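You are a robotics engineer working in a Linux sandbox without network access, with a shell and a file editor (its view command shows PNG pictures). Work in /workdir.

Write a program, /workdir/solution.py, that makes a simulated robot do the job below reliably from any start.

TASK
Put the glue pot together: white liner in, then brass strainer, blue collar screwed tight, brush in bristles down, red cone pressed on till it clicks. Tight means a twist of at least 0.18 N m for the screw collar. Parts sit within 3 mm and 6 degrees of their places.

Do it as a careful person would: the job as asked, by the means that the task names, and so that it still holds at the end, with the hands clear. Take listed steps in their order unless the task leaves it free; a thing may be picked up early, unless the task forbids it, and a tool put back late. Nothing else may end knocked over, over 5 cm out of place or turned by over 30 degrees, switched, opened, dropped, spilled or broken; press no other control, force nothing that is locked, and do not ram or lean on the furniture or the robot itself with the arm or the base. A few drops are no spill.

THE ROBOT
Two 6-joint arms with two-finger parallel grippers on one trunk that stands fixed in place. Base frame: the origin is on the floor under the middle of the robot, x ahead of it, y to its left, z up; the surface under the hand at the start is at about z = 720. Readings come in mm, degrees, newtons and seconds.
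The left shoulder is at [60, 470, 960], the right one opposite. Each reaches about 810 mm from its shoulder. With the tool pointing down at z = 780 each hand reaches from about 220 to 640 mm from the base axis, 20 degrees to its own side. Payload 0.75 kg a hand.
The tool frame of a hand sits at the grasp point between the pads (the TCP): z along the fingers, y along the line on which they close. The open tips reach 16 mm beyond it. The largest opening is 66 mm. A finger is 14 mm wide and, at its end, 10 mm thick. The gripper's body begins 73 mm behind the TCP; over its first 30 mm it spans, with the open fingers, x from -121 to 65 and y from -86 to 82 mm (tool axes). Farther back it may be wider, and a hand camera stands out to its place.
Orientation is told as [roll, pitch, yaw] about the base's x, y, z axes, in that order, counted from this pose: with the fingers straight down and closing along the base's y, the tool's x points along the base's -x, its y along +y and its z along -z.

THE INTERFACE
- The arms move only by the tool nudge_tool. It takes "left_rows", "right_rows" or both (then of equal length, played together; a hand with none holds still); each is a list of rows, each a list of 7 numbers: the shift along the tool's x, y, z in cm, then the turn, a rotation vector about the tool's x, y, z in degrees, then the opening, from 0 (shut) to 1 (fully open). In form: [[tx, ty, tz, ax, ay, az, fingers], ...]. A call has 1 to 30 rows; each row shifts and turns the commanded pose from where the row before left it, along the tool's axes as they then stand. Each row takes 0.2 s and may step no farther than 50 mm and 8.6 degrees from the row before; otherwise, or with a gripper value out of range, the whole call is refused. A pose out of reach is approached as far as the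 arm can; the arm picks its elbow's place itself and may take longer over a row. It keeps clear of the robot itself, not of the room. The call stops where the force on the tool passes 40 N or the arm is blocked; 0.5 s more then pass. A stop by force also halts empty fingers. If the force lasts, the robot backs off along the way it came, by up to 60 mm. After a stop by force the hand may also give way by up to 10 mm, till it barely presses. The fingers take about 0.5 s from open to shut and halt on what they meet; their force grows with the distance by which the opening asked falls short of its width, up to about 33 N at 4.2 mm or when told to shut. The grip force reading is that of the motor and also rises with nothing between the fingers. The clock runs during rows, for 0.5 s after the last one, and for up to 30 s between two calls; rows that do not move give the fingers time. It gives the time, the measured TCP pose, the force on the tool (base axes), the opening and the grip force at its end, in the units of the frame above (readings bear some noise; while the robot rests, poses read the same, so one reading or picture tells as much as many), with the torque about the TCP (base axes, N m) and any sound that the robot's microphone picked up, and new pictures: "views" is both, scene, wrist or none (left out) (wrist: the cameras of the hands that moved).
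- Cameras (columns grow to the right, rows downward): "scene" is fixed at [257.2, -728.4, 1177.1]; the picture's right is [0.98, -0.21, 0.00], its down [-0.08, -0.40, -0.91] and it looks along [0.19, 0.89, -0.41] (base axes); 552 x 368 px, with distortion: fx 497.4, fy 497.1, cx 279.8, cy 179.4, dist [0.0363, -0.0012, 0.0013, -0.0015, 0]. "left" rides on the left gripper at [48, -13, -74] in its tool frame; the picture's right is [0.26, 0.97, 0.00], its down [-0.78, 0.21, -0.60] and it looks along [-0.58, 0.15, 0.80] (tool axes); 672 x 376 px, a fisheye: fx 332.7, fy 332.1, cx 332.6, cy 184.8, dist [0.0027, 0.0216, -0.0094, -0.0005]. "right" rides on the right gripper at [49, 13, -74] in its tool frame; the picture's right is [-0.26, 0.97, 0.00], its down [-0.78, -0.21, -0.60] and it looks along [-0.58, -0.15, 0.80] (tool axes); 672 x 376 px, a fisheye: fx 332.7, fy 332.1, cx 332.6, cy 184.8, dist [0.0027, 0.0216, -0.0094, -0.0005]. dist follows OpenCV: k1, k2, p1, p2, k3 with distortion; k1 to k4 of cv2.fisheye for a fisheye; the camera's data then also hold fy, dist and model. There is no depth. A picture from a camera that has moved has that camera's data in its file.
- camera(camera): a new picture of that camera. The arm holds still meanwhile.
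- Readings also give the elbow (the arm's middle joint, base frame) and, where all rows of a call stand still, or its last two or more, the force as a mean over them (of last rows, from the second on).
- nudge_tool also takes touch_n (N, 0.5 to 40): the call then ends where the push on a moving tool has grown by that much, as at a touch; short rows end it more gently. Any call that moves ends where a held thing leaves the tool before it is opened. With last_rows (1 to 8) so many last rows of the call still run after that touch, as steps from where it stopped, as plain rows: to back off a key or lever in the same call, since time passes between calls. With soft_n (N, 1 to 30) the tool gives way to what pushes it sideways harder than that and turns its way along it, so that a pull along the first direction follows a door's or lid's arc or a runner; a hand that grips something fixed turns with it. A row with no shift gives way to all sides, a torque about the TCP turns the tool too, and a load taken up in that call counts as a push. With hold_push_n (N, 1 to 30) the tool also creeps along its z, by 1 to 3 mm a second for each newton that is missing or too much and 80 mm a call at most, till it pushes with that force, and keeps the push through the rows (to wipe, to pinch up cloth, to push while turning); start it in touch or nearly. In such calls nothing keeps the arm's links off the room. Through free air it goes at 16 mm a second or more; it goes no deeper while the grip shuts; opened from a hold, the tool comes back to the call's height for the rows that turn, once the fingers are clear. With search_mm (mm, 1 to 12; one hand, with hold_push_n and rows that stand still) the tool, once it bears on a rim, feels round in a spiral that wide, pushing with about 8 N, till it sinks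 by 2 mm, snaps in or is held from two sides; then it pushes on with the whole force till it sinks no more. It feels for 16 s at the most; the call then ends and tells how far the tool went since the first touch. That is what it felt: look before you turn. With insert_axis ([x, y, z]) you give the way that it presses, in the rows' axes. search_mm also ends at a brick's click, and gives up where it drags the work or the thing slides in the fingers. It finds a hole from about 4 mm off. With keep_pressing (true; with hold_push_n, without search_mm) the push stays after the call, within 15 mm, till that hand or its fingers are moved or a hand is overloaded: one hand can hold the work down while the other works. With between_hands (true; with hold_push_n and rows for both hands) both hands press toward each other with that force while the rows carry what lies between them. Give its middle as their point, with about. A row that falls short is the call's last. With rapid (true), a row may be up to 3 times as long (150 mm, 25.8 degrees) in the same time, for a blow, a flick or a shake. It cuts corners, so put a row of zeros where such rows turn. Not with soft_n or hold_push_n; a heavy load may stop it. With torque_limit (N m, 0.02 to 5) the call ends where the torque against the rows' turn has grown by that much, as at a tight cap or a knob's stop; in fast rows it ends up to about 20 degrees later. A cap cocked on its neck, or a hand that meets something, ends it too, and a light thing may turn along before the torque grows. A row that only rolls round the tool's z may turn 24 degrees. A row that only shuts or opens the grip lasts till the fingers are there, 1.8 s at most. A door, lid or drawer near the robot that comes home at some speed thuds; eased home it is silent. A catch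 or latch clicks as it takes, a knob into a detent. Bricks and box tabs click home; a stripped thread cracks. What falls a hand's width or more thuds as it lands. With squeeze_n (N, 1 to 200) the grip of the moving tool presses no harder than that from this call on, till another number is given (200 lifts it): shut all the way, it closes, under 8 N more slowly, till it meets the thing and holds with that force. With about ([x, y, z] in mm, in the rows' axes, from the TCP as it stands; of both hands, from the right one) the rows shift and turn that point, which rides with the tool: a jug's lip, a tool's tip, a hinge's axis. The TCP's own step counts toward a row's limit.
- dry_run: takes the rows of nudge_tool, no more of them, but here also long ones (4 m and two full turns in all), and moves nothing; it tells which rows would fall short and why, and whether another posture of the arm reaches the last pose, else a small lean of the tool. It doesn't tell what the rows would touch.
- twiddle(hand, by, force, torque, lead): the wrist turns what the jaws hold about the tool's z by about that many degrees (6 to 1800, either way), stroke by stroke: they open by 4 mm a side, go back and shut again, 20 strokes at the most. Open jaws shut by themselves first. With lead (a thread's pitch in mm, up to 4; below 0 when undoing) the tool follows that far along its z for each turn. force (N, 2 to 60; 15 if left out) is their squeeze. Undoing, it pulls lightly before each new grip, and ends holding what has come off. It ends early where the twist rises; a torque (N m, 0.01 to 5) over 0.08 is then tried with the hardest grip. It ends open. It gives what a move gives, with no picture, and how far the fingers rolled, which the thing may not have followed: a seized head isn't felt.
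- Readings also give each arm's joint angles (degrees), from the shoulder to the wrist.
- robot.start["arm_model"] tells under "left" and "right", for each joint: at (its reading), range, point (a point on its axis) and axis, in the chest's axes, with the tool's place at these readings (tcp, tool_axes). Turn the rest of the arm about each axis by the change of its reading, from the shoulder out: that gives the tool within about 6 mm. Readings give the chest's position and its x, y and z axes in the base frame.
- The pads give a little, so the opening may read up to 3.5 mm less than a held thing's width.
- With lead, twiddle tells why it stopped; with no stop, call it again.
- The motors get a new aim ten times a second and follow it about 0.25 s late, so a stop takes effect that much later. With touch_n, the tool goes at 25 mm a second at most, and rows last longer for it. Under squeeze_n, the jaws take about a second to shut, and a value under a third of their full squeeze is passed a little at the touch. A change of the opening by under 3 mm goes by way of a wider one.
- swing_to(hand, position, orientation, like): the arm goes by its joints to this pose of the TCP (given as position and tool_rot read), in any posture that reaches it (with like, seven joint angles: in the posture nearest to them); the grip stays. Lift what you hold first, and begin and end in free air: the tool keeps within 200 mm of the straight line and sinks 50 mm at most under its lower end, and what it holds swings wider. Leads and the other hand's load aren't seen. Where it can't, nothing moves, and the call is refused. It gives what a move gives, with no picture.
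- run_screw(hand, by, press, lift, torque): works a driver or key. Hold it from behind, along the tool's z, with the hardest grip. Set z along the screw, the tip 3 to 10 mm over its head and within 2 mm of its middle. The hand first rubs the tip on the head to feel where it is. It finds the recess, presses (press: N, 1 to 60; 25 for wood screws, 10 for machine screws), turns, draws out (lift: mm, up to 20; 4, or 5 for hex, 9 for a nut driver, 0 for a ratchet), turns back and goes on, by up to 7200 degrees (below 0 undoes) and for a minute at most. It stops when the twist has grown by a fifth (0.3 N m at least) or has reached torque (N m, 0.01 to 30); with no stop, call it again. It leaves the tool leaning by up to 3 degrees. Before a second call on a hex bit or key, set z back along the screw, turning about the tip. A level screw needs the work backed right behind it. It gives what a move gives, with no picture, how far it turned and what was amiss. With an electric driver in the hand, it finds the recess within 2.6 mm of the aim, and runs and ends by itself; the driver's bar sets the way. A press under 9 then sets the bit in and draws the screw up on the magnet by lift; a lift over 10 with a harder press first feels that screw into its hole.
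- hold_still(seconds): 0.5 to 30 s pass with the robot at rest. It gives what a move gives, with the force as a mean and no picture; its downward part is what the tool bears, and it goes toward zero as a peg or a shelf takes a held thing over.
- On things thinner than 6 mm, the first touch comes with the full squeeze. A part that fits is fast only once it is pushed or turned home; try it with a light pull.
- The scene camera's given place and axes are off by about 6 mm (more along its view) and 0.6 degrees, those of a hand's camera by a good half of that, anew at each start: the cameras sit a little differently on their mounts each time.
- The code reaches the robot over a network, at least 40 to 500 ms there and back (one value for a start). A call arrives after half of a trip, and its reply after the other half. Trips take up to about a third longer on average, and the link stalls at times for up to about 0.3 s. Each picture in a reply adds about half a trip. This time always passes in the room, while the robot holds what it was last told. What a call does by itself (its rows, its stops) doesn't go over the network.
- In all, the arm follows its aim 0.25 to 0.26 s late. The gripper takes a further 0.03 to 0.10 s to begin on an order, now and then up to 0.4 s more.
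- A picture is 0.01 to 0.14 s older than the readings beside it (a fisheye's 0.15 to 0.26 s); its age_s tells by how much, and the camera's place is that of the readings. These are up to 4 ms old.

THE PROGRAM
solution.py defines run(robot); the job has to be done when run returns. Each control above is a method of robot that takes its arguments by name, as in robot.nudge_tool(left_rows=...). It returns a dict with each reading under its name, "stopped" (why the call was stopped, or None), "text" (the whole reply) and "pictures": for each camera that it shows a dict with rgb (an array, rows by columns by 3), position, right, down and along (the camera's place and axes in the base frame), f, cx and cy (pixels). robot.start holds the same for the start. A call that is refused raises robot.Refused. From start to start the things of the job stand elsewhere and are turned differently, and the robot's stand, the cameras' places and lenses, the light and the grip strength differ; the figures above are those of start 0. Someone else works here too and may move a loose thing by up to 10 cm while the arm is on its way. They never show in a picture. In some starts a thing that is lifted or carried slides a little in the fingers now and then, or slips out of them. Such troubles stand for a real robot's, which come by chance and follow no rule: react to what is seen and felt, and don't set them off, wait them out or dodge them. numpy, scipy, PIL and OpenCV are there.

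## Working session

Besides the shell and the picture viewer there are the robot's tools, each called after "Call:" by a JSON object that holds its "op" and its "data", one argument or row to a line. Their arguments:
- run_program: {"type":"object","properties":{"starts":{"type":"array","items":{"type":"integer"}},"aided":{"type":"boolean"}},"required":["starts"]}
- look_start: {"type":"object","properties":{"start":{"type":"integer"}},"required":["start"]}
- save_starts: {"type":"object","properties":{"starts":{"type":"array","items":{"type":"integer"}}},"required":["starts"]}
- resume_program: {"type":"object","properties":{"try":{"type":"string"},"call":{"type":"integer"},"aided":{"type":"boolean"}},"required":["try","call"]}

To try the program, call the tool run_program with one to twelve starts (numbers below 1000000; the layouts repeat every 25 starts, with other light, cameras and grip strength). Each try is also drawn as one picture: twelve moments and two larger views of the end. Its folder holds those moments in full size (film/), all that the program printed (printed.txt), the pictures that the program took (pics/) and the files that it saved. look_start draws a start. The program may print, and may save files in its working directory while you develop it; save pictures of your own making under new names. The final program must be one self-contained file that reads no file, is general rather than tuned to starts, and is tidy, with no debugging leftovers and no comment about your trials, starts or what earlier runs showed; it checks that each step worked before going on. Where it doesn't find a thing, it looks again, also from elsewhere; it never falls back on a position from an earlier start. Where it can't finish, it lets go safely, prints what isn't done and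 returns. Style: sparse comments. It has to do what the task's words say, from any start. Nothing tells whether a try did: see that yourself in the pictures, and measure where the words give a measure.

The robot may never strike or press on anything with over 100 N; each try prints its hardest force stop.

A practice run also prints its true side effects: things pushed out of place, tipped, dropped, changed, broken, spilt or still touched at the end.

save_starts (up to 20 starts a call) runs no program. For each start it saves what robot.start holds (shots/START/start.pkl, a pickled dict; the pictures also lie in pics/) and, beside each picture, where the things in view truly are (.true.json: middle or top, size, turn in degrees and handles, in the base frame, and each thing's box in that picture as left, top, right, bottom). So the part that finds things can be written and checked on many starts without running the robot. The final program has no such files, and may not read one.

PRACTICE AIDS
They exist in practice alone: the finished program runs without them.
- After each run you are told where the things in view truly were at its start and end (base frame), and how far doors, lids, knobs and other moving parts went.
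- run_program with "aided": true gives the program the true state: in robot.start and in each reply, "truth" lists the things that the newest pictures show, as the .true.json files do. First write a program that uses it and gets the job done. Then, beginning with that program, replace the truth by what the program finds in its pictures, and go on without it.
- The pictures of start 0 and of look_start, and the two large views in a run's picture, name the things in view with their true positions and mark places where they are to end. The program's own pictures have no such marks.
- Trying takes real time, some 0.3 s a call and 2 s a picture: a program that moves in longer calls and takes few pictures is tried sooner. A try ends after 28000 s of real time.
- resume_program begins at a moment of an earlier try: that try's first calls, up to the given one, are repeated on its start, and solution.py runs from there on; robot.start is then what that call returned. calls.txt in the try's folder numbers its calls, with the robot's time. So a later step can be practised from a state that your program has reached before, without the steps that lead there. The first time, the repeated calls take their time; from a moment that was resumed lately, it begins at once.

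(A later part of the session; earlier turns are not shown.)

```bash
cd /workdir; ls -la . src dev runs; cat src/a_geo.py
```

```text
.:
total 40
drwxr-xr-x  8 agent agent 4096 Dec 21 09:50 .
drwxr-xr-x 22 root  root  4096 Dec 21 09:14 ..
drwxr-xr-x  2 agent agent 4096 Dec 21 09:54 dev
drwxr-xr-x  2 agent agent 4096 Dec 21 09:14 pics
drwxr-xr-x  6 agent agent 4096 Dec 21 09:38 runs
drwxr-xr-x 27 agent agent 4096 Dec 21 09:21 shots
-rw-r--r--  1 agent agent 5227 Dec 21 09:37 solution.py
drwxr-xr-x  2 agent agent 4096 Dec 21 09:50 src
drwxr-xr-x  3 agent agent 4096 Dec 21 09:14 start0

dev:
total 27060
drwxr-xr-x 2 agent agent    4096 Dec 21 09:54 .
drwxr-xr-x 8 agent agent    4096 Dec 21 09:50 ..
-rw-r--r-- 1 agent agent 1886157 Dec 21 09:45 a.png
-rw-r--r-- 1 agent agent    2036 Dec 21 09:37 arm0.py
-rw-r--r-- 1 agent agent 1811577 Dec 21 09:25 b.png
-rw-r--r-- 1 agent agent    1550 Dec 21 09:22 base.py
-rw-r--r-- 1 agent agent    2338 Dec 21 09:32 cal0.py
-rw-r--r-- 1 agent agent    2566 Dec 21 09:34 cal1.py
-rw-r--r-- 1 agent agent    1510 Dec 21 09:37 cal2.py
-rw-r--r-- 1 agent agent    1029 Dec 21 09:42 fing0.py
-rw-r--r-- 1 agent agent    2909 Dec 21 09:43 fing1.py
-rw-r--r-- 1 agent agent    2475 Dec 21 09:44 fing2.py
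-rw-r--r-- 1 agent agent    2528 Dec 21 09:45 fingD.npy
-rw-r--r-- 1 agent agent     248 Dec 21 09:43 fingM.npy
-rw-r--r-- 1 agent agent     248 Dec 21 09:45 fingM2.npy
-rw-r--r-- 1 agent agent    1347 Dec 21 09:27 kin.py
-rw-r--r-- 1 agent agent     522 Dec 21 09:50 lib.py
-rw-r--r-- 1 agent agent 2949555 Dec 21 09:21 m_left_0.png
-rw-r--r-- 1 agent agent 2884921 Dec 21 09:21 m_left_1.png
-rw-r--r-- 1 agent agent 2271218 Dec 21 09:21 m_left_2.png
-rw-r--r-- 1 agent agent 3058105 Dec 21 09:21 m_right_0.png
-rw-r--r-- 1 agent agent 3057590 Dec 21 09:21 m_right_1.png
-rw-r--r-- 1 agent agent 2370705 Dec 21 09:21 m_right_2.png
-rw-r--r-- 1 agent agent 2573967 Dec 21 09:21 m_scene_0.png
-rw-r--r-- 1 agent agent 2550744 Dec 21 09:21 m_scene_1.png
-rw-r--r-- 1 agent agent 1980982 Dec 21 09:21 m_scene_2.png
-rw-r--r-- 1 agent agent    1349 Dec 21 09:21 mont.py
-rw-r--r-- 1 agent agent    4990 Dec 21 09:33 poses0.pkl
-rw-r--r-- 1 agent agent    7114 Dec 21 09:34 poses1.pkl
-rw-r--r-- 1 agent agent  189686 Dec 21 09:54 rows.pkl
-rw-r--r-- 1 agent agent    1572 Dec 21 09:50 t1.py
-rw-r--r-- 1 agent agent     480 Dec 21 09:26 truth.py
-rw-r--r-- 1 agent agent    4933 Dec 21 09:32 vis0.py

runs:
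total 24
drwxr-xr-x 6 agent agent 4096 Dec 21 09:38 .
drwxr-xr-x 8 agent agent 4096 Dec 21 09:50 ..
drwxr-xr-x 3 agent agent 4096 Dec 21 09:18 002_start1
drwxr-xr-x 4 agent agent 4096 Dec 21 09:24 004_start0
drwxr-xr-x 4 agent agent 4096 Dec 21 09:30 005_start0
drwxr-xr-x 4 agent agent 4096 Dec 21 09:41 006_start0

src:
total 36
drwxr-xr-x 2 agent agent  4096 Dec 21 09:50 .
drwxr-xr-x 8 agent agent  4096 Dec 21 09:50 ..
-rw-r--r-- 1 agent agent  9858 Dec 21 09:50 a_geo.py
-rw-r--r-- 1 agent agent 13769 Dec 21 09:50 b_see.py
"""Assembles the glue pot: liner, strainer, screw collar, brush and cone cap.

All parts are turned shapes. Their outlines are fitted to the pictures, and one Kalman
filter draws from these fits both the places of the parts and the errors of arms and cameras.
Units: mm, degrees, newtons.
"""
import cv2
import numpy as np
from scipy.spatial import ConvexHull

TABLE = 720.0
RAD = np.pi / 180
UP = np.array([0.0, 0.0, 1.0])
DOWN = np.diag([-1.0, 1.0, -1.0])
HANDS = ("left", "right")


class Trouble(Exception):
    """A step has failed, but may be tried again."""


class GiveUp(Exception):
    """The job cannot be finished."""


def rot(vector):
    return cv2.Rodrigues(np.asarray(vector, float) * RAD)[0]


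def rotvec(matrix):
    skew = np.array([matrix[2, 1] - matrix[1, 2], matrix[0, 2] - matrix[2, 0], matrix[1, 0] - matrix[0, 1]]) / 2
    if np.trace(matrix) > 2.99:
        return skew / RAD
    return cv2.Rodrigues(matrix)[0].ravel() / RAD


def squared_up(matrix):
    u, _, vt = np.linalg.svd(np.asarray(matrix, float))
    return u @ vt


def unit(vector):
    return vector / (np.linalg.norm(vector, axis=-1, keepdims=True) + 1e-12)


def angle(a, b):
    return np.arccos(np.clip(unit(a) @ unit(b), -1, 1)) / RAD


def turn_onto(a, b):
    return rot(unit(np.cross(a, b)) * angle(a, b))


def carried(offset):
    """Maps a small shift and turn at one point to those at a point this far from it."""
    out = np.eye(6)
    out[:3, 3:] = np.cross(np.eye(3), offset).T * RAD
    return out


def turned(matrix):
    return np.kron(np.eye(2), matrix)


def spaced(count):
    return (np.arange(count) + 0.5) / count


class Shape:
    """A turned part. Profile rows: radius, height, whether that circle shows as an edge."""

    def __init__(self, profile, patches):
        table = np.array(profile, float)
        self.r, self.z, self.shows = table[:, 0], table[:, 1], table[:, 2] > 0
        self.radius, self.height = self.r.max(), self.z.max()
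        self.patches = np.array(patches, float)

    def hides(self, points, eye):
        """Which of the points (in the part's frame) the part hides from the eye."""
        ray = unit(eye - points)
        (x, y, z), (dx, dy, dz) = points.T[:, :, None], ray.T[:, :, None]
        r0, r1, z0, z1 = self.r[:-1], self.r[1:], self.z[:-1], self.z[1:]
        flat = z0 == z1
        t = (z0[flat] - z) / np.where(np.abs(dz) < 1e-9, 1e-9, dz)
        r = np.hypot(x + t * dx, y + t * dy)
        hidden = ((t > 0.8) & ((r - r0[flat]) * (r - r1[flat]) < 0)).any(1)
        r0, r1, z0, z1 = r0[~flat], r1[~flat], z0[~flat], z1[~flat]
        slope = (r1 - r0) / (z1 - z0)
        r = r0 + slope * (z - z0) - 0.15 * np.sign(z1 - z0)
        a = dx * dx + dy * dy - (slope * dz) ** 2 + 1e-12
        b = x * dx + y * dy - r * slope * dz
        disc = b * b - a * (x * x + y * y - r * r)
        for sign in (-1, 1):
            t = (sign * np.sqrt(np.abs(disc)) - b) / a
            hidden |= ((disc > 0) & (t > 0.8) & ((z + t * dz - z0) * (z + t * dz - z1) < 0)).any(1)
        return hidden

    def outline(self, eye, step):
        """Points and tangents of the rims and flanks that show from the eye."""
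        points, tangents = [], []
        for r, z in zip(self.r[self.shows], self.z[self.shows]):
            phi = 2 * np.pi * spaced(max(12, int(2 * np.pi * r / step)))
            points.append(np.c_[r * np.cos(phi), r * np.sin(phi), np.full(len(phi), z)])
            tangents.append(np.c_[-np.sin(phi), np.cos(phi), np.zeros(len(phi))])
        for r0, r1, z0, z1 in zip(self.r, self.r[1:], self.z, self.z[1:]):
            if z1 - z0 < 4:
                continue
            ratio = (r0 + (r1 - r0) * (eye[2] - z0) / (z1 - z0)) / (np.hypot(*eye[:2]) + 1e-9)
            if abs(ratio) >= 1:
                continue
            share = spaced(max(1, int(0.8 * (z1 - z0) / step)))[:, None]
            for phi in np.arctan2(eye[1], eye[0]) + np.array([-1, 1]) * np.arccos(ratio):
                low, high = (np.array([r * np.cos(phi), r * np.sin(phi), z]) for r, z in ((r0, z0), (r1, z1)))
                points.append(low + share * (high - low))
                tangents.append(np.tile(unit(high - low), (len(share), 1)))
        points, tangents = np.vstack(points), np.vstack(tangents)
        seen = ~self.hides(points, eye)
        return points[seen], tangents[seen]

    def skin(self, azimuth, grown=0.0):
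        """Points on the coloured patches that face the azimuth, or beside the flanks if grown."""
        r, z = self.patches.T
        turns = np.array([-90, 90] if grown else [-55, -25, 0, 25, 55]) * RAD
        phi = np.asarray(azimuth)[..., None] + np.repeat(turns, len(r))
        r, z = np.tile(r + grown, len(turns)), np.tile(z, len(turns))
        return np.stack([r * np.cos(phi), r * np.sin(phi), z + 0 * phi], -1)


SHAPES = {
    "pot": Shape([(0, 0, 0), (58.5, 0, 1), (58.5, 12.6, 1), (25.8, 12.6, 1), (26, 67.2, 1), (26, 77, 1),
                  (22.7, 77, 1), (22.7, 10, 0), (0, 10, 0)],
                 [(54, 12.6), (46, 12.6), (36, 12.6), (26, 22), (26, 60)]),
    "liner": Shape([(0, 0, 0), (22.2, 2, 1), (22.2, 60.5, 0), (25.4, 60.5, 1), (25.4, 70.4, 1), (19, 70.4, 1),
                    (19, 3, 0), (0, 3, 0)],
                   [(22, 10), (22, 25), (22, 40), (25, 65), (22, 70.4)]),
    "strainer": Shape([(0, 0, 0), (18.5, 2, 1), (18.5, 61.4, 0), (24.8, 61.4, 1), (24.8, 69.4, 1),
                       (16.8, 69.4, 1), (16.8, 3, 0), (0, 3, 0)],
                      [(18, 10), (18, 25), (18, 40), (24.5, 65), (21, 69.4)]),
    "collar": Shape([(0, 0, 0), (29.6, 0, 1), (29.6, 29.7, 1), (17.3, 29.7, 1), (17.3, 38.5, 0), (16.3, 39.6, 1),
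                     (12.1, 39.6, 1), (12.1, 26, 0), (0, 26, 0)],
                    [(29, 7), (29, 20), (26, 29.7), (21, 29.7), (15, 39.6)]),
    "brush": Shape([(0, 0, 0), (8.6, 2.5, 1), (8.6, 21, 0), (7.6, 21, 0), (7.6, 40, 0), (6.7, 40, 0), (6.7, 78.5, 0),
                    (15.4, 78.5, 0), (15.4, 80.5, 1), (7.9, 80.5, 1), (7.9, 110.5, 0), (6.5, 113.5, 1), (0, 113.5, 0)],
                   [(8, 10), (6.5, 50), (7.5, 92), (7.5, 104), (3, 113.5)]),
    "cone": Shape([(0, 0, 0), (21, 0, 1), (21, 16, 0), (12.4, 56, 1), (0, 56, 0)],
                  [(21, 7), (20, 20), (17, 34), (14, 48), (6, 56)]),
    "holder": Shape([(0, 0, 0), (29.6, 0, 0), (29.6, 6.2, 1), (13.3, 6.2, 1), (13.3, 57.6, 1), (11.2, 57.6, 1),
                     (11.2, 6, 0), (0, 6, 0)],
                    [(27, 6.2), (23, 6.2), (18, 6.2), (13, 25), (13, 45)]),
}

# A finger in the tool frame, y counted from its pad: the edges seen by the hand camera, and its solids.
FINGER_EDGE = np.array([[16.8, 19.7, -25], [8.6, 1.9, 16], [8.6, 0.1, 16], [-1.2, 0.1, 16], [-18.5, 4.7, -35]])
FINGER_BLADE = np.array([[9.4, -0.4, 16.8], [9.4, 2.6, 16.8], [-2, -0.4, 16.8], [-2, 2.6, 16.8],
                         [25, 5, -55], [24, 34, -55], [-26, 6, -55], [-26, 34, -55]])
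FINGER_KNUCKLE = np.array([[x, y, z] for x, z in ((20, -36), (31, -47), (33, -62), (20, -75), (0, -55))
                           for y in (4, 37)])
FINGER_PLANES = [ConvexHull(solid).equations for solid in (FINGER_BLADE, FINGER_KNUCKLE)]


def fingers_hide(points, eye, opening):
    """Which of the points (in the tool frame) the fingers hide from the eye."""
    hidden = np.zeros(len(points), bool)
    for side in (-1, 1):
        start, end = (p * [1, side, 1] - [0, opening / 2, 0] for p in (points, eye))
        for planes in FINGER_PLANES:
            height = start @ planes[:, :3].T + planes[:, 3]
            rate = (end - start) @ planes[:, :3].T
            crossing = -height / np.where(np.abs(rate) < 1e-9, 1e-9, rate)
            enters = np.where(rate < 0, crossing, 0).max(1)
            leaves = np.where(rate >= 0, crossing, 1).min(1)
            hidden |= np.maximum(enters, 0) < leaves
    return hidden


class Chain:
    """The six joints of one arm."""
    USED = [0, 1, 3, 4, 5, 6]

    def __init__(self, model, chest):
        self.rest = np.array(model["at"])[self.USED]
        self.points = np.array(model["point"])[self.USED] + chest
        self.axes = unit(np.array(model["axis"])[self.USED])
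        self.limits = np.array(model["range"])[self.USED]
        self.tcp = np.array(model["tcp"]) + chest
        self.frame = squared_up(np.array(model["tool_axes"]).T)
        self.shoulder = self.points[1]
        self.tool_length = np.linalg.norm(self.tcp - self.points[4])
        self.span = np.linalg.norm(np.diff(self.points[[1, 2, 4]], axis=0), axis=1).sum()

    def forward(self, q):
        """The tool's position and axes, and how each joint shifts and turns them."""
        turn, shift, axes, points = np.eye(3), np.zeros(3), [], []
        for axis, point, change in zip(self.axes, self.points, q - self.rest):
            axes.append(turn @ axis)
            points.append(turn @ point + shift)
            step = rot(axis * change)
            shift = shift + turn @ (point - step @ point)
            turn = turn @ step
        position, axes = turn @ self.tcp + shift, np.array(axes)
        return position, turn @ self.frame, np.vstack([np.cross(axes, position - points).T * RAD, axes.T])

    def inverse(self, position, frame, q):
        """Joint angles near q for the pose, and by how much they miss it."""
        q = np.array(q, float)
        for _ in range(40):
            at, axes, jacobian = self.forward(q)
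            miss = np.r_[position - at, rotvec(frame @ axes.T)]
            if np.abs(miss).max() < 2e-3:
                break
            step = np.linalg.solve(jacobian.T @ jacobian + 1e-3 * np.eye(6), jacobian.T @ miss)
            q += step * min(1, 15 / np.abs(step).max())
        return q, np.abs(miss).max()

    def weight_moments(self, q):
        position, frame, jacobian = self.forward(q)
        return -(carried(frame @ [0, 0, -110]) @ jacobian)[2] / RAD / 300
```

```bash
cd /workdir; cat src/b_see.py
```

```text
def tool_frame(angles):
    roll, pitch, yaw = angles
    return rot([0, 0, yaw]) @ rot([0, pitch, 0]) @ rot([roll, 0, 0]) @ DOWN


def ramp(value, low, high):
    return np.clip((value - low) / (high - low), 0, 1)


class View:
    """One picture, with the best known place of its camera."""

    def __init__(self, camera, picture):
        self.camera = camera
        self.eye = np.array(picture["position"], float)
        self.axes = squared_up(np.array([picture["right"], picture["down"], picture["along"]]).T)
        self.focal = np.array([picture["f"], picture.get("fy", picture["f"])])
        self.centre = np.array([picture["cx"], picture["cy"]])
        self.dist = np.array(picture.get("dist", np.zeros(5)), float)
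        self.fisheye = picture.get("model") == "fisheye"
        self.image = cv2.GaussianBlur(np.asarray(picture["rgb"], np.float32), (0, 0), 0.7)
        self.size = np.array(self.image.shape[1::-1])
        soft = np.sqrt(cv2.GaussianBlur(self.image, (0, 0), 1.3) + 4)
        self.slopes = [cv2.Sobel(soft, -1, *order) / 8 for order in ((1, 0), (0, 1))]
        self.hand = None
        self.tints = {}

    def pixels(self, points):
        x, y, z = np.moveaxis((points - self.eye) @ self.axes, -1, 0)
        k = self.dist
        if self.fisheye:
            r = np.hypot(x, y) + 1e-9
            t = np.minimum(np.arctan2(r, z), 1.45)
            s = t * t
            gain = t * (1 + s * (k[0] + s * (k[1] + s * (k[2] + s * k[3])))) / r
            return np.stack([x * gain, y * gain], -1) * self.focal + self.centre
        x, y = (np.clip(v / np.maximum(z, 1), -1.5, 1.5) for v in (x, y))
        s = x * x + y * y
        gain = 1 + s * (k[0] + s * (k[1] + s * k[4]))
        return np.stack([x * gain + 2 * k[2] * x * y + k[3] * (s + 2 * x * x),
                         y * gain + 2 * k[3] * x * y + k[2] * (s + 2 * y * y)], -1) * self.focal + self.centre

    def inside(self, pixels, margin=3):
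        return ((pixels > margin) & (pixels < self.size - 1 - margin)).all(-1)

    @staticmethod
    def sample(image, pixels):
        return cv2.remap(image, pixels.astype(np.float32), None, cv2.INTER_LINEAR, borderMode=cv2.BORDER_REPLICATE)

    def normals(self, points, tangents):
        pixels = self.pixels(points)
        along = unit(self.pixels(points + 0.05 * tangents) - pixels)
        return pixels, np.c_[along[:, 1], -along[:, 0]]

    def pull(self, points, normals):
        """How far each point's image moves along its normal per mm of x, y and z."""
        pixels = self.pixels(points)
        return np.stack([((self.pixels(points + 0.05 * e) - pixels) * normals).sum(1) / 0.05 for e in np.eye(3)], 1)

    def profiles(self, pixels, normals, reach, image):
        steps = np.arange(-reach - 1, reach + 1.01, 0.5)
        line = pixels[:, None] + normals[:, None] * steps[:, None]
        along = np.c_[-normals[:, 1], normals[:, 0]][:, None]
        values = sum(self.sample(image, line + k * along) for k in (-1.5, 0, 1.5)) / 3
        return steps[1:-1], values[:, 2:] - values[:, :-2], values[:, 1:-1]

    @staticmethod
    def peaks(steps, strength, reach):
        inner = strength[:, 1:-1]
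        score = (inner >= strength[:, 2:]) * (inner >= strength[:, :-2]) * np.minimum(inner, 20 + 0.15 * inner)
        score = score * np.exp(-0.5 * (steps[1:-1] / (0.6 * reach)) ** 2)
        rows, best = np.arange(len(score)), score.argmax(1) + 1
        a, b, c = (strength[rows, best + k] for k in (-1, 0, 1))
        found = score.max(1) > 0
        return steps[best] + found * 0.25 * (a - c) / np.minimum(a - 2 * b + c, -1e-6), b * found, (rows, best)

    def edges(self, pixels, normals, reach):
        """Offset to the nearest edge along each normal, its clearness, and its signed contrast."""
        steps, change, level = self.profiles(pixels, normals, reach, self.image)
        offset, strength, at = self.peaks(steps, np.linalg.norm(change, axis=2), reach)
        clear = ramp(strength / np.sqrt(level[at].mean(1) + 10), 0.35, 1.0)
        return offset, clear, np.tanh(change[at].mean(1) / 25)

    def behind_fingers(self, points):
        if self.hand is None:
            return np.zeros(len(points), bool)
        position, frame, opening = self.hand
        return fingers_hide((points - position) @ frame, (self.eye - position) @ frame, opening)

    def tint(self, name):
        """How well each pixel matches the colour of the part."""
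        if not self.tints:
            self.tints = colour_maps(self.image, self.table_colour())
        return self.tints[name]

    def table_colour(self):
        grid = np.stack(np.meshgrid(np.arange(380, 600, 10), np.arange(-250, 260, 10), [TABLE]), -1).reshape(-1, 3)
        pixels = self.pixels(grid)
        pixels = pixels[self.inside(pixels) & ~self.behind_fingers(grid)]
        colours = self.sample(self.image, pixels[None])[0] if len(pixels) > 40 else self.image[::6, ::6].reshape(-1, 3)
        colours = colours + 3
        grey = colours.max(1) < 1.45 * colours.min(1)
        colours = colours[grey] if grey.sum() > 20 else colours
        return np.median(colours[colours.sum(1) <= np.percentile(colours.sum(1), 70)], axis=0)


def colour_maps(image, table):
    balanced = (image + 3) * (table.mean() / table).astype(np.float32)
    hue, saturation, value = np.moveaxis(cv2.cvtColor(balanced, cv2.COLOR_RGB2HSV), -1, 0)
    bright = value / table.mean()

    def near(centre, width):
        return ramp(np.abs((hue - centre + 180) % 360 - 180), 1.5 * width, width)

    maps = {
        "pot": near(150, 30) * ramp(saturation, 0.12, 0.24),
        "liner": ramp(saturation, 0.32, 0.22) * ramp(bright, 1.8, 2.5),
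        "strainer": near(44, 12) * ramp(saturation, 0.35, 0.55),
        "collar": near(217, 14) * ramp(saturation, 0.3, 0.45),
        "brush": near(32, 11) * ramp(saturation, 0.2, 0.33) * ramp(bright, 0.9, 1.3),
        "cone": near(1, 12) * ramp(saturation, 0.3, 0.45),
        "holder": ramp(saturation, 0.25, 0.15) * ramp(bright, 1.2, 1.8),
    }
    return {name: value.astype(np.float32) for name, value in maps.items()}


class Sighting:
    """The pose of one part as fitted to one picture. Others are the (shape, base, frame) that may hide it."""

    def __init__(self, view, name, base, frame, others):
        self.view, self.name, self.shape, self.others = view, name, SHAPES[name], others
        self.base, self.frame = np.array(base, float), frame
        self.count, self.match, self.colour = 0, 0.0, 0.0
        self.information, self.gradient = np.zeros((6, 6)), np.zeros(6)

    def showing(self, points):
        view = self.view
        seen = view.inside(view.pixels(points)) & ~view.behind_fingers(points)
        for shape, base, frame in self.others:
            seen &= ~shape.hides((points - base) @ frame, (view.eye - base) @ frame)
        return seen

    def outline(self):
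        eye = (self.view.eye - self.base) @ self.frame
        step = 3 * np.linalg.norm(eye - [0, 0, self.shape.height / 2]) / self.view.focal[0]
        points, tangents = self.shape.outline(eye, step)
        points, tangents = points @ self.frame.T + self.base, tangents @ self.frame.T
        seen = self.showing(points)
        return points[seen], tangents[seen]

    def skin(self):
        eye = (self.view.eye - self.base) @ self.frame
        points = self.shape.skin(np.arctan2(eye[1], eye[0]))
        points = points[~self.shape.hides(points + 1.5 * unit(eye - points), eye)] @ self.frame.T + self.base
        return points[self.showing(points)]

    def slide(self, directions, reach):
        """Shifts the part within the two directions to where edges and colour agree best."""
        view, (points, tangents), skin = self.view, self.outline(), self.skin()
        if len(points) < 12:
            return
        keep = slice(None, None, 1 + len(points) // 120)
        points, normals = points[keep], view.normals(points[keep], tangents[keep])[1]
        step = 1.8 * np.linalg.norm(points.mean(0) - view.eye) / view.focal[0]
        span = np.arange(-min(int(reach / step) + 1, 20), min(int(reach / step) + 1, 20) + 1) * step
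        shifts = np.stack(np.meshgrid(span, span), -1).reshape(-1, 2) @ directions
        pixels = view.pixels(points + shifts[:, None])
        slope = sum(view.sample(view.slopes[k], pixels) * normals[:, k, None] for k in (0, 1))
        score = (np.minimum(np.linalg.norm(slope, axis=2), 0.6) * view.inside(pixels)).mean(1) / 0.6
        if len(skin):
            score += 0.3 * view.sample(view.tint(self.name), view.pixels(skin + shifts[:, None])).mean(1)
        self.base = self.base + shifts[(score - 0.03 * np.linalg.norm(shifts, axis=1) / reach).argmax()]

    def fit(self, spread, reaches=(5, 4, 3, 2, 2)):
        """Draws the outline onto the edges; spread is the covariance of shift and turn."""
        view, moved, glow = self.view, np.zeros(7), 0.0
        prior = np.zeros((7, 7))
        prior[:6, :6], prior[6, 6] = np.linalg.inv(spread), 1 / 0.25 ** 2
        for reach in reaches:
            points, tangents = self.outline()
            self.count = len(points)
            if self.count < 12:
                self.match = 0.0
                return self
            pixels, normals = view.normals(points, tangents)
            offset, clear, contrast = view.edges(pixels, normals, reach)
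            pull = view.pull(points, normals)
            jacobian = np.c_[pull, np.cross(points - self.base, pull) * RAD, -contrast]
            miss, step = offset + glow * contrast, np.zeros(7)
            for _ in range(4):
                weight = clear / (1 + ((miss - jacobian @ step) / (reach / 4)) ** 2)
                normal, target = jacobian.T @ (jacobian * weight[:, None]), jacobian.T @ (weight * miss)
                step = np.linalg.solve(normal + prior, target - prior @ moved)
            moved += step
            self.base, self.frame, glow = self.base + step[:3], rot(step[3:6]) @ self.frame, moved[6]
        self.match = float((clear * ramp(np.abs(miss - jacobian @ step), 1.2, 0.6)).mean())
        skin = self.skin()
        self.colour = float(view.sample(view.tint(self.name), view.pixels(skin)[None]).mean()) if len(skin) > 3 else 0.5
        target = target - normal @ step
        share = normal[:6, 6] / (normal[6, 6] + prior[6, 6])
        self.information = normal[:6, :6] - np.outer(share, normal[6, :6])
        self.gradient = target[:6] - share * (target[6] - prior[6, 6] * glow)
        return self


def candidates(view, name, height, count=3):
    """Places on the table where the colours suit the part standing upright."""
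    shape, step = SHAPES[name], 5
    xs, ys = np.arange(220, 780, step), np.arange(-480, 520, step)
    places = np.stack(np.meshgrid(xs, ys, [height], indexing="ij"), -1).reshape(-1, 3)
    usable = np.flatnonzero(view.inside(view.pixels(places + [0, 0, shape.height / 2]), -15))
    if not len(usable):
        return []
    towards = view.eye - places[usable]
    azimuth, tint = np.arctan2(towards[:, 1], towards[:, 0]), cv2.GaussianBlur(view.tint(name), (0, 0), 1.5)
    on, beside = (view.pixels(places[usable, None] + shape.skin(azimuth, grown)) for grown in (0, 14))
    score = np.zeros(len(places), np.float32)
    score[usable] = ((view.sample(tint, on) * view.inside(on, 0)).mean(1)
                     - (0.3 if name == "pot" else 0.8) * view.sample(tint, beside).mean(1))
    score, found = score.reshape(len(xs), len(ys)), []
    while len(found) < count and score.max() > 0.2:
        i, j = np.unravel_index(score.argmax(), score.shape)
        found.append(np.array([xs[i], ys[j], height], float))
        score[np.hypot(xs[:, None] - xs[i], ys - ys[j]) < 35] = 0
    return found


def finger_outline(opening):
    points, tangents = [], []
    for side in (-1, 1):
        corners = FINGER_EDGE * [1, side, 1] + [0, side * opening / 2, 0]
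        for start, end, count in zip(corners, corners[1:], (30, 2, 10, 30)):
            points.append(start + spaced(count)[:, None] * (end - start))
            tangents.append(np.tile(-side * unit(end - start), (count, 1)))
    return np.vstack(points), np.vstack(tangents)


def camera_shift(views, opening):
    """How far a hand camera sits from its nominal place, judged by the fingers in views placed in the tool frame."""
    view, (points, tangents) = views[0], finger_outline(opening)
    normals = view.normals(points, tangents)[1]
    greys = [np.log(v.image.mean(2) + 10) * 60 for v in views]
    slopes = [[cv2.Sobel(cv2.GaussianBlur(g, (0, 0), 1.2), -1, *order) / 8 for order in ((1, 0), (0, 1))]
              for g in greys]
    shift = np.zeros(3)
    for step, counts in ((0.8, (11, 11, 20)), (0.3, (4, 4, 8))):
        grid = np.stack(np.meshgrid(*[np.arange(-n, n + 1) * step for n in counts]), -1).reshape(-1, 3)
        shifts = shift + grid @ view.axes.T
        pixels = view.pixels(points - shifts[:, None])
        across = [sum(view.sample(pair[k], pixels) * normals[:, k] for k in (0, 1)) for pair in slopes]
        score = sum(np.minimum(np.maximum(a, -0.5 * a), 3).mean(1) for a in across)
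        shift = shifts[score.argmax()]
    for reach in (3, 2, 2):
        pixels, normals = view.normals(points - shift, tangents)
        pull, normal, target = -view.pull(points - shift, normals), np.eye(3), np.zeros(3)
        for grey in greys:
            steps, change, _ = view.profiles(pixels, normals, reach, grey)
            offset, strength, _ = view.peaks(steps, np.abs(change), reach)
            weight = ramp(strength, 1, 8) / (1 + (offset / (reach / 3)) ** 2) * view.inside(pixels)
            normal, target = normal + pull.T @ (pull * weight[:, None]), target + pull.T @ (weight * offset)
        shift = shift + np.linalg.solve(normal, target)
    return shift
```

```bash
cd /workdir; cat dev/lib.py dev/truth.py dev/arm0.py dev/t1.py; cat solution.py | tail -80
```

```text
import sys,glob,pickle,types
src=''.join(open(f).read() for f in sorted(glob.glob('/workdir/src/[a-y]_*.py')))
exec(compile(src,'core','exec'))
from truth import *
np.set_printoptions(suppress=True,precision=2,linewidth=200)
def paint(im,v,pts,col=(255,0,255),s=2):
    for p in v.pixels(pts):cv2.circle(im,(int((p[0]+.5)*s*16-8),int((p[1]+.5)*s*16-8)),12,col,-1,cv2.LINE_AA,4)
def big(v,s=2):return cv2.resize(np.clip(255*(v.image/255)**.75,0,255).astype(np.uint8)[:,:,::-1],None,fx=s,fy=s,interpolation=cv2.INTER_CUBIC)
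import json,pickle,numpy as np
NAMES={'glue pot':'pot','liner':'liner','strainer':'strainer','pot brush':'brush','screw collar':'collar','cone cap':'cone','brush holder':'holder'}
def start_truth(s):
    T={}
    for cam in ['scene','left','right']:
        for t in json.load(open(f'/workdir/shots/{s}/pics/000_{cam}.true.json'))['things']:
            T[NAMES.get(t['name'],t['name'])]=t
    return T
def start(s): return pickle.load(open(f'/workdir/shots/{s}/start.pkl','rb'))
import pickle
np.set_printoptions(suppress=True,precision=2,linewidth=200)
LOG=[]
def save(name='log.pkl'): pickle.dump(LOG,open(name,'wb'))
SH={'left':np.array([60,470.,960]),'right':np.array([60,-470.,960])}
def pose_R(h,p,tilt,spin=0):
    d=np.array(p)-SH[h];az=np.degrees(np.arctan2(d[1],d[0]))
    return rv([0,0,az])@rv([0,-tilt,0])@DOWN@rv([0,0,spin])
class Arm:
    def __init__(s,robot,h,off=np.zeros(6)):
        s.robot=robot;s.h=h;s.C=Chain(robot.start,h);s.take(robot.start);s.qc=s.q.copy();s.g=1.0;s.off=np.array(off)
    def take(s,r):
        s.r=r;s.p=np.array(r[s.h+'_position']);s.R=toolR(r[s.h+'_tool_rot']);s.F=np.array(r[s.h+'_wrist_force']);s.q=s.C.ik(s.p,s.R,Q(r,s.h))
        s.pt,s.Rt=s.C.fk(s.q+getattr(s,'off',0))
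    def play(s,qs,g=None,hold=0,tag='',quiet=False,**kw):
        if g is not None:s.g=g
        rows=[];p,R=s.C.fk(s.qc)
        for q in qs:
            p2,R2=s.C.fk(q);rows.append([float(x) for x in[*(R.T@(p2-p)/10),*Rot.from_matrix(R.T@R2).as_rotvec(degrees=True),s.g]]);p,R=p2,R2
        rows+=[[0,0,0,0,0,0,s.g]]*hold;q0=s.q.copy()
        r=s.robot.nudge_tool(**{s.h+'_rows':rows},**kw)
        if len(qs):s.qc=np.array(qs[-1])
        s.take(r);LOG.append(dict(tag=tag,h=s.h,qc=s.qc.copy(),q=s.q.copy(),r=dict(r)))
        extra=[l for l in r['text'].split('\n') if not l.startswith(('left_','right_','chest','time')) and 'joints allow' not in l]
        if not quiet:print(f"{tag} t={r['time']} p {s.pt.round(1)} lag {s.qc-s.q} F {s.F} op {r[s.h+'_opening']} {r[s.h+'_finger_force']} {r['stopped']} {extra}")
        return r
    def goq(s,q,step=25,**kw):
        p,R=s.C.fk(s.qc);p2,R2=s.C.fk(q)
        n=int(max(1,np.ceil(np.linalg.norm(p2-p)/step),np.ceil(np.abs(q-s.qc).max()/6)))
        return s.play([s.qc+(q-s.qc)*(i+1)/n for i in range(n)],**kw)
    def go(s,p,R,**kw): return s.goq(s.C.ik(np.array(p,float),R,s.q)-s.off,**kw)
    def fine(s,p,R,n=3,**kw):
        q=s.C.ik(np.array(p,float),R,s.q)-s.off
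        for i in range(n):r=s.goq(s.qc+q-s.q,**kw)
        return r
from lib import *
import time
D=np.load('fingD.npy');rows=[]
for s in range(25):
    st=start(s);T=start_truth(s);line=[]
    for cam in('scene','left','right'):
        v=View(cam,st['pictures'][cam]);t0=time.time()
        if cam!='scene':
            p=np.array(st[cam+'_position']);R=tool_frame(st[cam+'_tool_rot']);tv=View(cam,st['pictures'][cam]);tv.eye=(tv.eye-p)@R;tv.axes=R.T@tv.axes
            sh=camera_shift([tv],66);v.eye=v.eye+R@sh;v.hand=(p,R,66)
            if s and np.abs(sh-D[2*s+(cam=='right'),:3]).max()>1:print('shift',s,cam,sh,D[2*s+(cam=='right'),:3])
        for n in SHAPES:
            for c in candidates(v,n,TABLE):
                g=Sighting(v,n,c,np.eye(3),[]);g.slide(np.eye(3)[:2],16);g.fit(np.diag(np.array([10,10,10,3,3,1.])**2))
                e=np.linalg.norm(g.base[:2]-T[n]['centre'][:2]) if n in T else -1
                rows.append((s,cam,n,e,g.count,g.match,g.colour,g.base[2]-TABLE,angle(g.frame[:,2],UP),*g.base[:2]))
pickle.dump(rows,open('rows.pkl','wb'));print(time.time()-t0)
for n in SHAPES:
  for cams in(('scene',),('left','right')):
    R=[r for r in rows if r[2]==n and r[1] in cams];good={}
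    for r in R:
        if 0<=r[3]<(25 if cams[0]=='scene' else 45) and r[5]>good.get(r[:2],(0,)*6)[5]:good[r[:2]]=r
    bad=sorted([r for r in R if r[3]>50],key=lambda r:-r[5])[:4];g=np.array([r[5:7] for r in good.values()])
    print(n,cams[0],len(good),'match pct',np.percentile(g[:,0],[0,10,50,90]),'col',np.percentile(g[:,1],[0,10,50]),'bad',[(r[0],r[4],round(r[5],2),round(r[6],2),int(r[9]),int(r[10])) for r in bad])
        for i in range(6):
            A.append(R@s.ax[i]);P.append(R@s.pt[i]+t)
            Ri=rv(s.ax[i]*(q[i]-s.at[i]));t=t+R@(s.pt[i]-Ri@s.pt[i]);R=R@Ri
        p=R@s.tcp+t;Rt=R@s.R
        if not jac:return p,Rt
        A=np.array(A);J=np.vstack([np.cross(A,p-np.array(P)).T*np.pi/180,A.T])
        return p,Rt,J
    def ik(s,p,R,q):
        q=np.array(q,float)
        for i in range(30):
            pp,RR,J=s.fk(q,True);e=np.r_[p-pp,Rot.from_matrix(R@RR.T).as_rotvec(degrees=True)]
            if np.abs(e).max()<1e-3:break
            d=np.linalg.solve(J.T@J+1e-3*np.eye(6),J.T@e);q+=d*min(1,15/np.abs(d).max())
        return q
def Q(r,h): return np.array(r[h+'_joint angles'])[[0,1,3,4,5,6]]
import pickle
np.set_printoptions(suppress=True,precision=2,linewidth=200)
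LOG=[]
def save(name='log.pkl'): pickle.dump(LOG,open(name,'wb'))
SH={'left':np.array([60,470.,960]),'right':np.array([60,-470.,960])}
def pose_R(h,p,tilt,spin=0):
    d=np.array(p)-SH[h];az=np.degrees(np.arctan2(d[1],d[0]))
    return rv([0,0,az])@rv([0,-tilt,0])@DOWN@rv([0,0,spin])
class Arm:
    def __init__(s,robot,h,off=np.zeros(6)):
        s.robot=robot;s.h=h;s.C=Chain(robot.start,h);s.take(robot.start);s.qc=s.q.copy();s.g=1.0;s.off=np.array(off)
    def take(s,r):
        s.r=r;s.p=np.array(r[s.h+'_position']);s.R=toolR(r[s.h+'_tool_rot']);s.F=np.array(r[s.h+'_wrist_force']);s.q=s.C.ik(s.p,s.R,Q(r,s.h))
        s.pt,s.Rt=s.C.fk(s.q+getattr(s,'off',0))
    def play(s,qs,g=None,hold=0,tag='',quiet=False,**kw):
        if g is not None:s.g=g
        rows=[];p,R=s.C.fk(s.qc)
        for q in qs:
            p2,R2=s.C.fk(q);rows.append([float(x) for x in[*(R.T@(p2-p)/10),*Rot.from_matrix(R.T@R2).as_rotvec(degrees=True),s.g]]);p,R=p2,R2
        rows+=[[0,0,0,0,0,0,s.g]]*hold;q0=s.q.copy()
        r=s.robot.nudge_tool(**{s.h+'_rows':rows},**kw)
        if len(qs):s.qc=np.array(qs[-1])
        s.take(r);LOG.append(dict(tag=tag,h=s.h,qc=s.qc.copy(),q=s.q.copy(),r=dict(r)))
        extra=[l for l in r['text'].split('\n') if not l.startswith(('left_','right_','chest','time')) and 'joints allow' not in l]
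        if not quiet:print(f"{tag} t={r['time']} p {s.pt.round(1)} lag {s.qc-s.q} F {s.F} op {r[s.h+'_opening']} {r[s.h+'_finger_force']} {r['stopped']} {extra}")
        return r
    def goq(s,q,step=25,**kw):
        p,R=s.C.fk(s.qc);p2,R2=s.C.fk(q)
        n=int(max(1,np.ceil(np.linalg.norm(p2-p)/step),np.ceil(np.abs(q-s.qc).max()/6)))
        return s.play([s.qc+(q-s.qc)*(i+1)/n for i in range(n)],**kw)
    def go(s,p,R,**kw): return s.goq(s.C.ik(np.array(p,float),R,s.q)-s.off,**kw)
    def fine(s,p,R,n=3,**kw):
        q=s.C.ik(np.array(p,float),R,s.q)-s.off
        for i in range(n):r=s.goq(s.qc+q-s.q,**kw)
        return r
def run(robot):
    T={t['name']:t for t in robot.start['truth']}
    L=Arm(robot,'left');A=Arm(robot,'right',[0.42,-0.02,-0.1,-0.82,0.04,0.71])
    L.go([330,330,1020],DOWN,tag='park')
    for p in ([400,-200,900],[520,-120,900]):
        A.go(p,pose_R('right',p,5),tag='post');q0=A.qc.copy()
        seq=list(np.arange(.5,4.1,.5))+list(np.arange(3.5,-4.1,-.5))+list(np.arange(-3.5,2.1,.5))
        for x in seq: A.goq(q0+x*np.array([1,1,-1,1,1,1]),tag='ramp',quiet=True)
        for x in (-4,4,-4,4,0): A.goq(q0+x*np.array([1,1,-1,1,1,1]),tag='big');A.play([],hold=3,tag='big2')
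    for a,p in((A,[330,-300,1050]),(L,[330,300,1050])):
        a.go(p,rv([0,35,0])@DOWN,tag='floor')
        for g in (1,.75,.5,.25,0,1):a.play([],g=g,hold=4,views='wrist',tag='fing')
        a.go(p,DOWN)
    c=np.array([*T['glue pot']['centre'][:2],780.]);R=pose_R('right',c,0)
    A.go(c+[0,0,100],R);A.go(c+[0,0,50],R);A.fine(c+[0,0,45],R,tag='fine');A.play([],hold=2,views='wrist');A.fine(c,R,tag='fine',step=10)
    A.play([],hold=2,views='wrist')
    A.play([],g=0,hold=3,views='both',tag='shut')
    for i in range(4):
        r=A.go(c+[0,0,10*(i+1)],R,step=4,hold=3,views='scene',tag='lift');print([t for t in r['truth'] if t['name']=='glue pot'],r['right_mean force'])
    A.go(c,R,step=4,hold=3);A.play([],g=1,hold=3,views='both');A.go(c+[0,0,100],R)
    c=np.array([400,-330,760.]);R=pose_R('right',c,0)
    A.go(c+[0,0,120],R,g=0);A.go(c,R)
    for tn in (3,8):
        r=A.go(c-[0,0,45],R,step=3,touch_n=tn,tag='touch');print(r['text'])
        A.play([],hold=3,tag='after');A.qc=A.q.copy()
        A.go(c+[0,0,30],R,tag='up');A.go(c,R,tag='down')
    r=A.play([],hold=10,hold_push_n=8,tag='push');print(r['text']);A.play([],hold=3,tag='after');A.qc=A.q.copy()
    A.go(c+[0,0,30],R,tag='up');A.go(c,R,tag='down')
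    A.go(c+[0,0,130],R)
    save()
```

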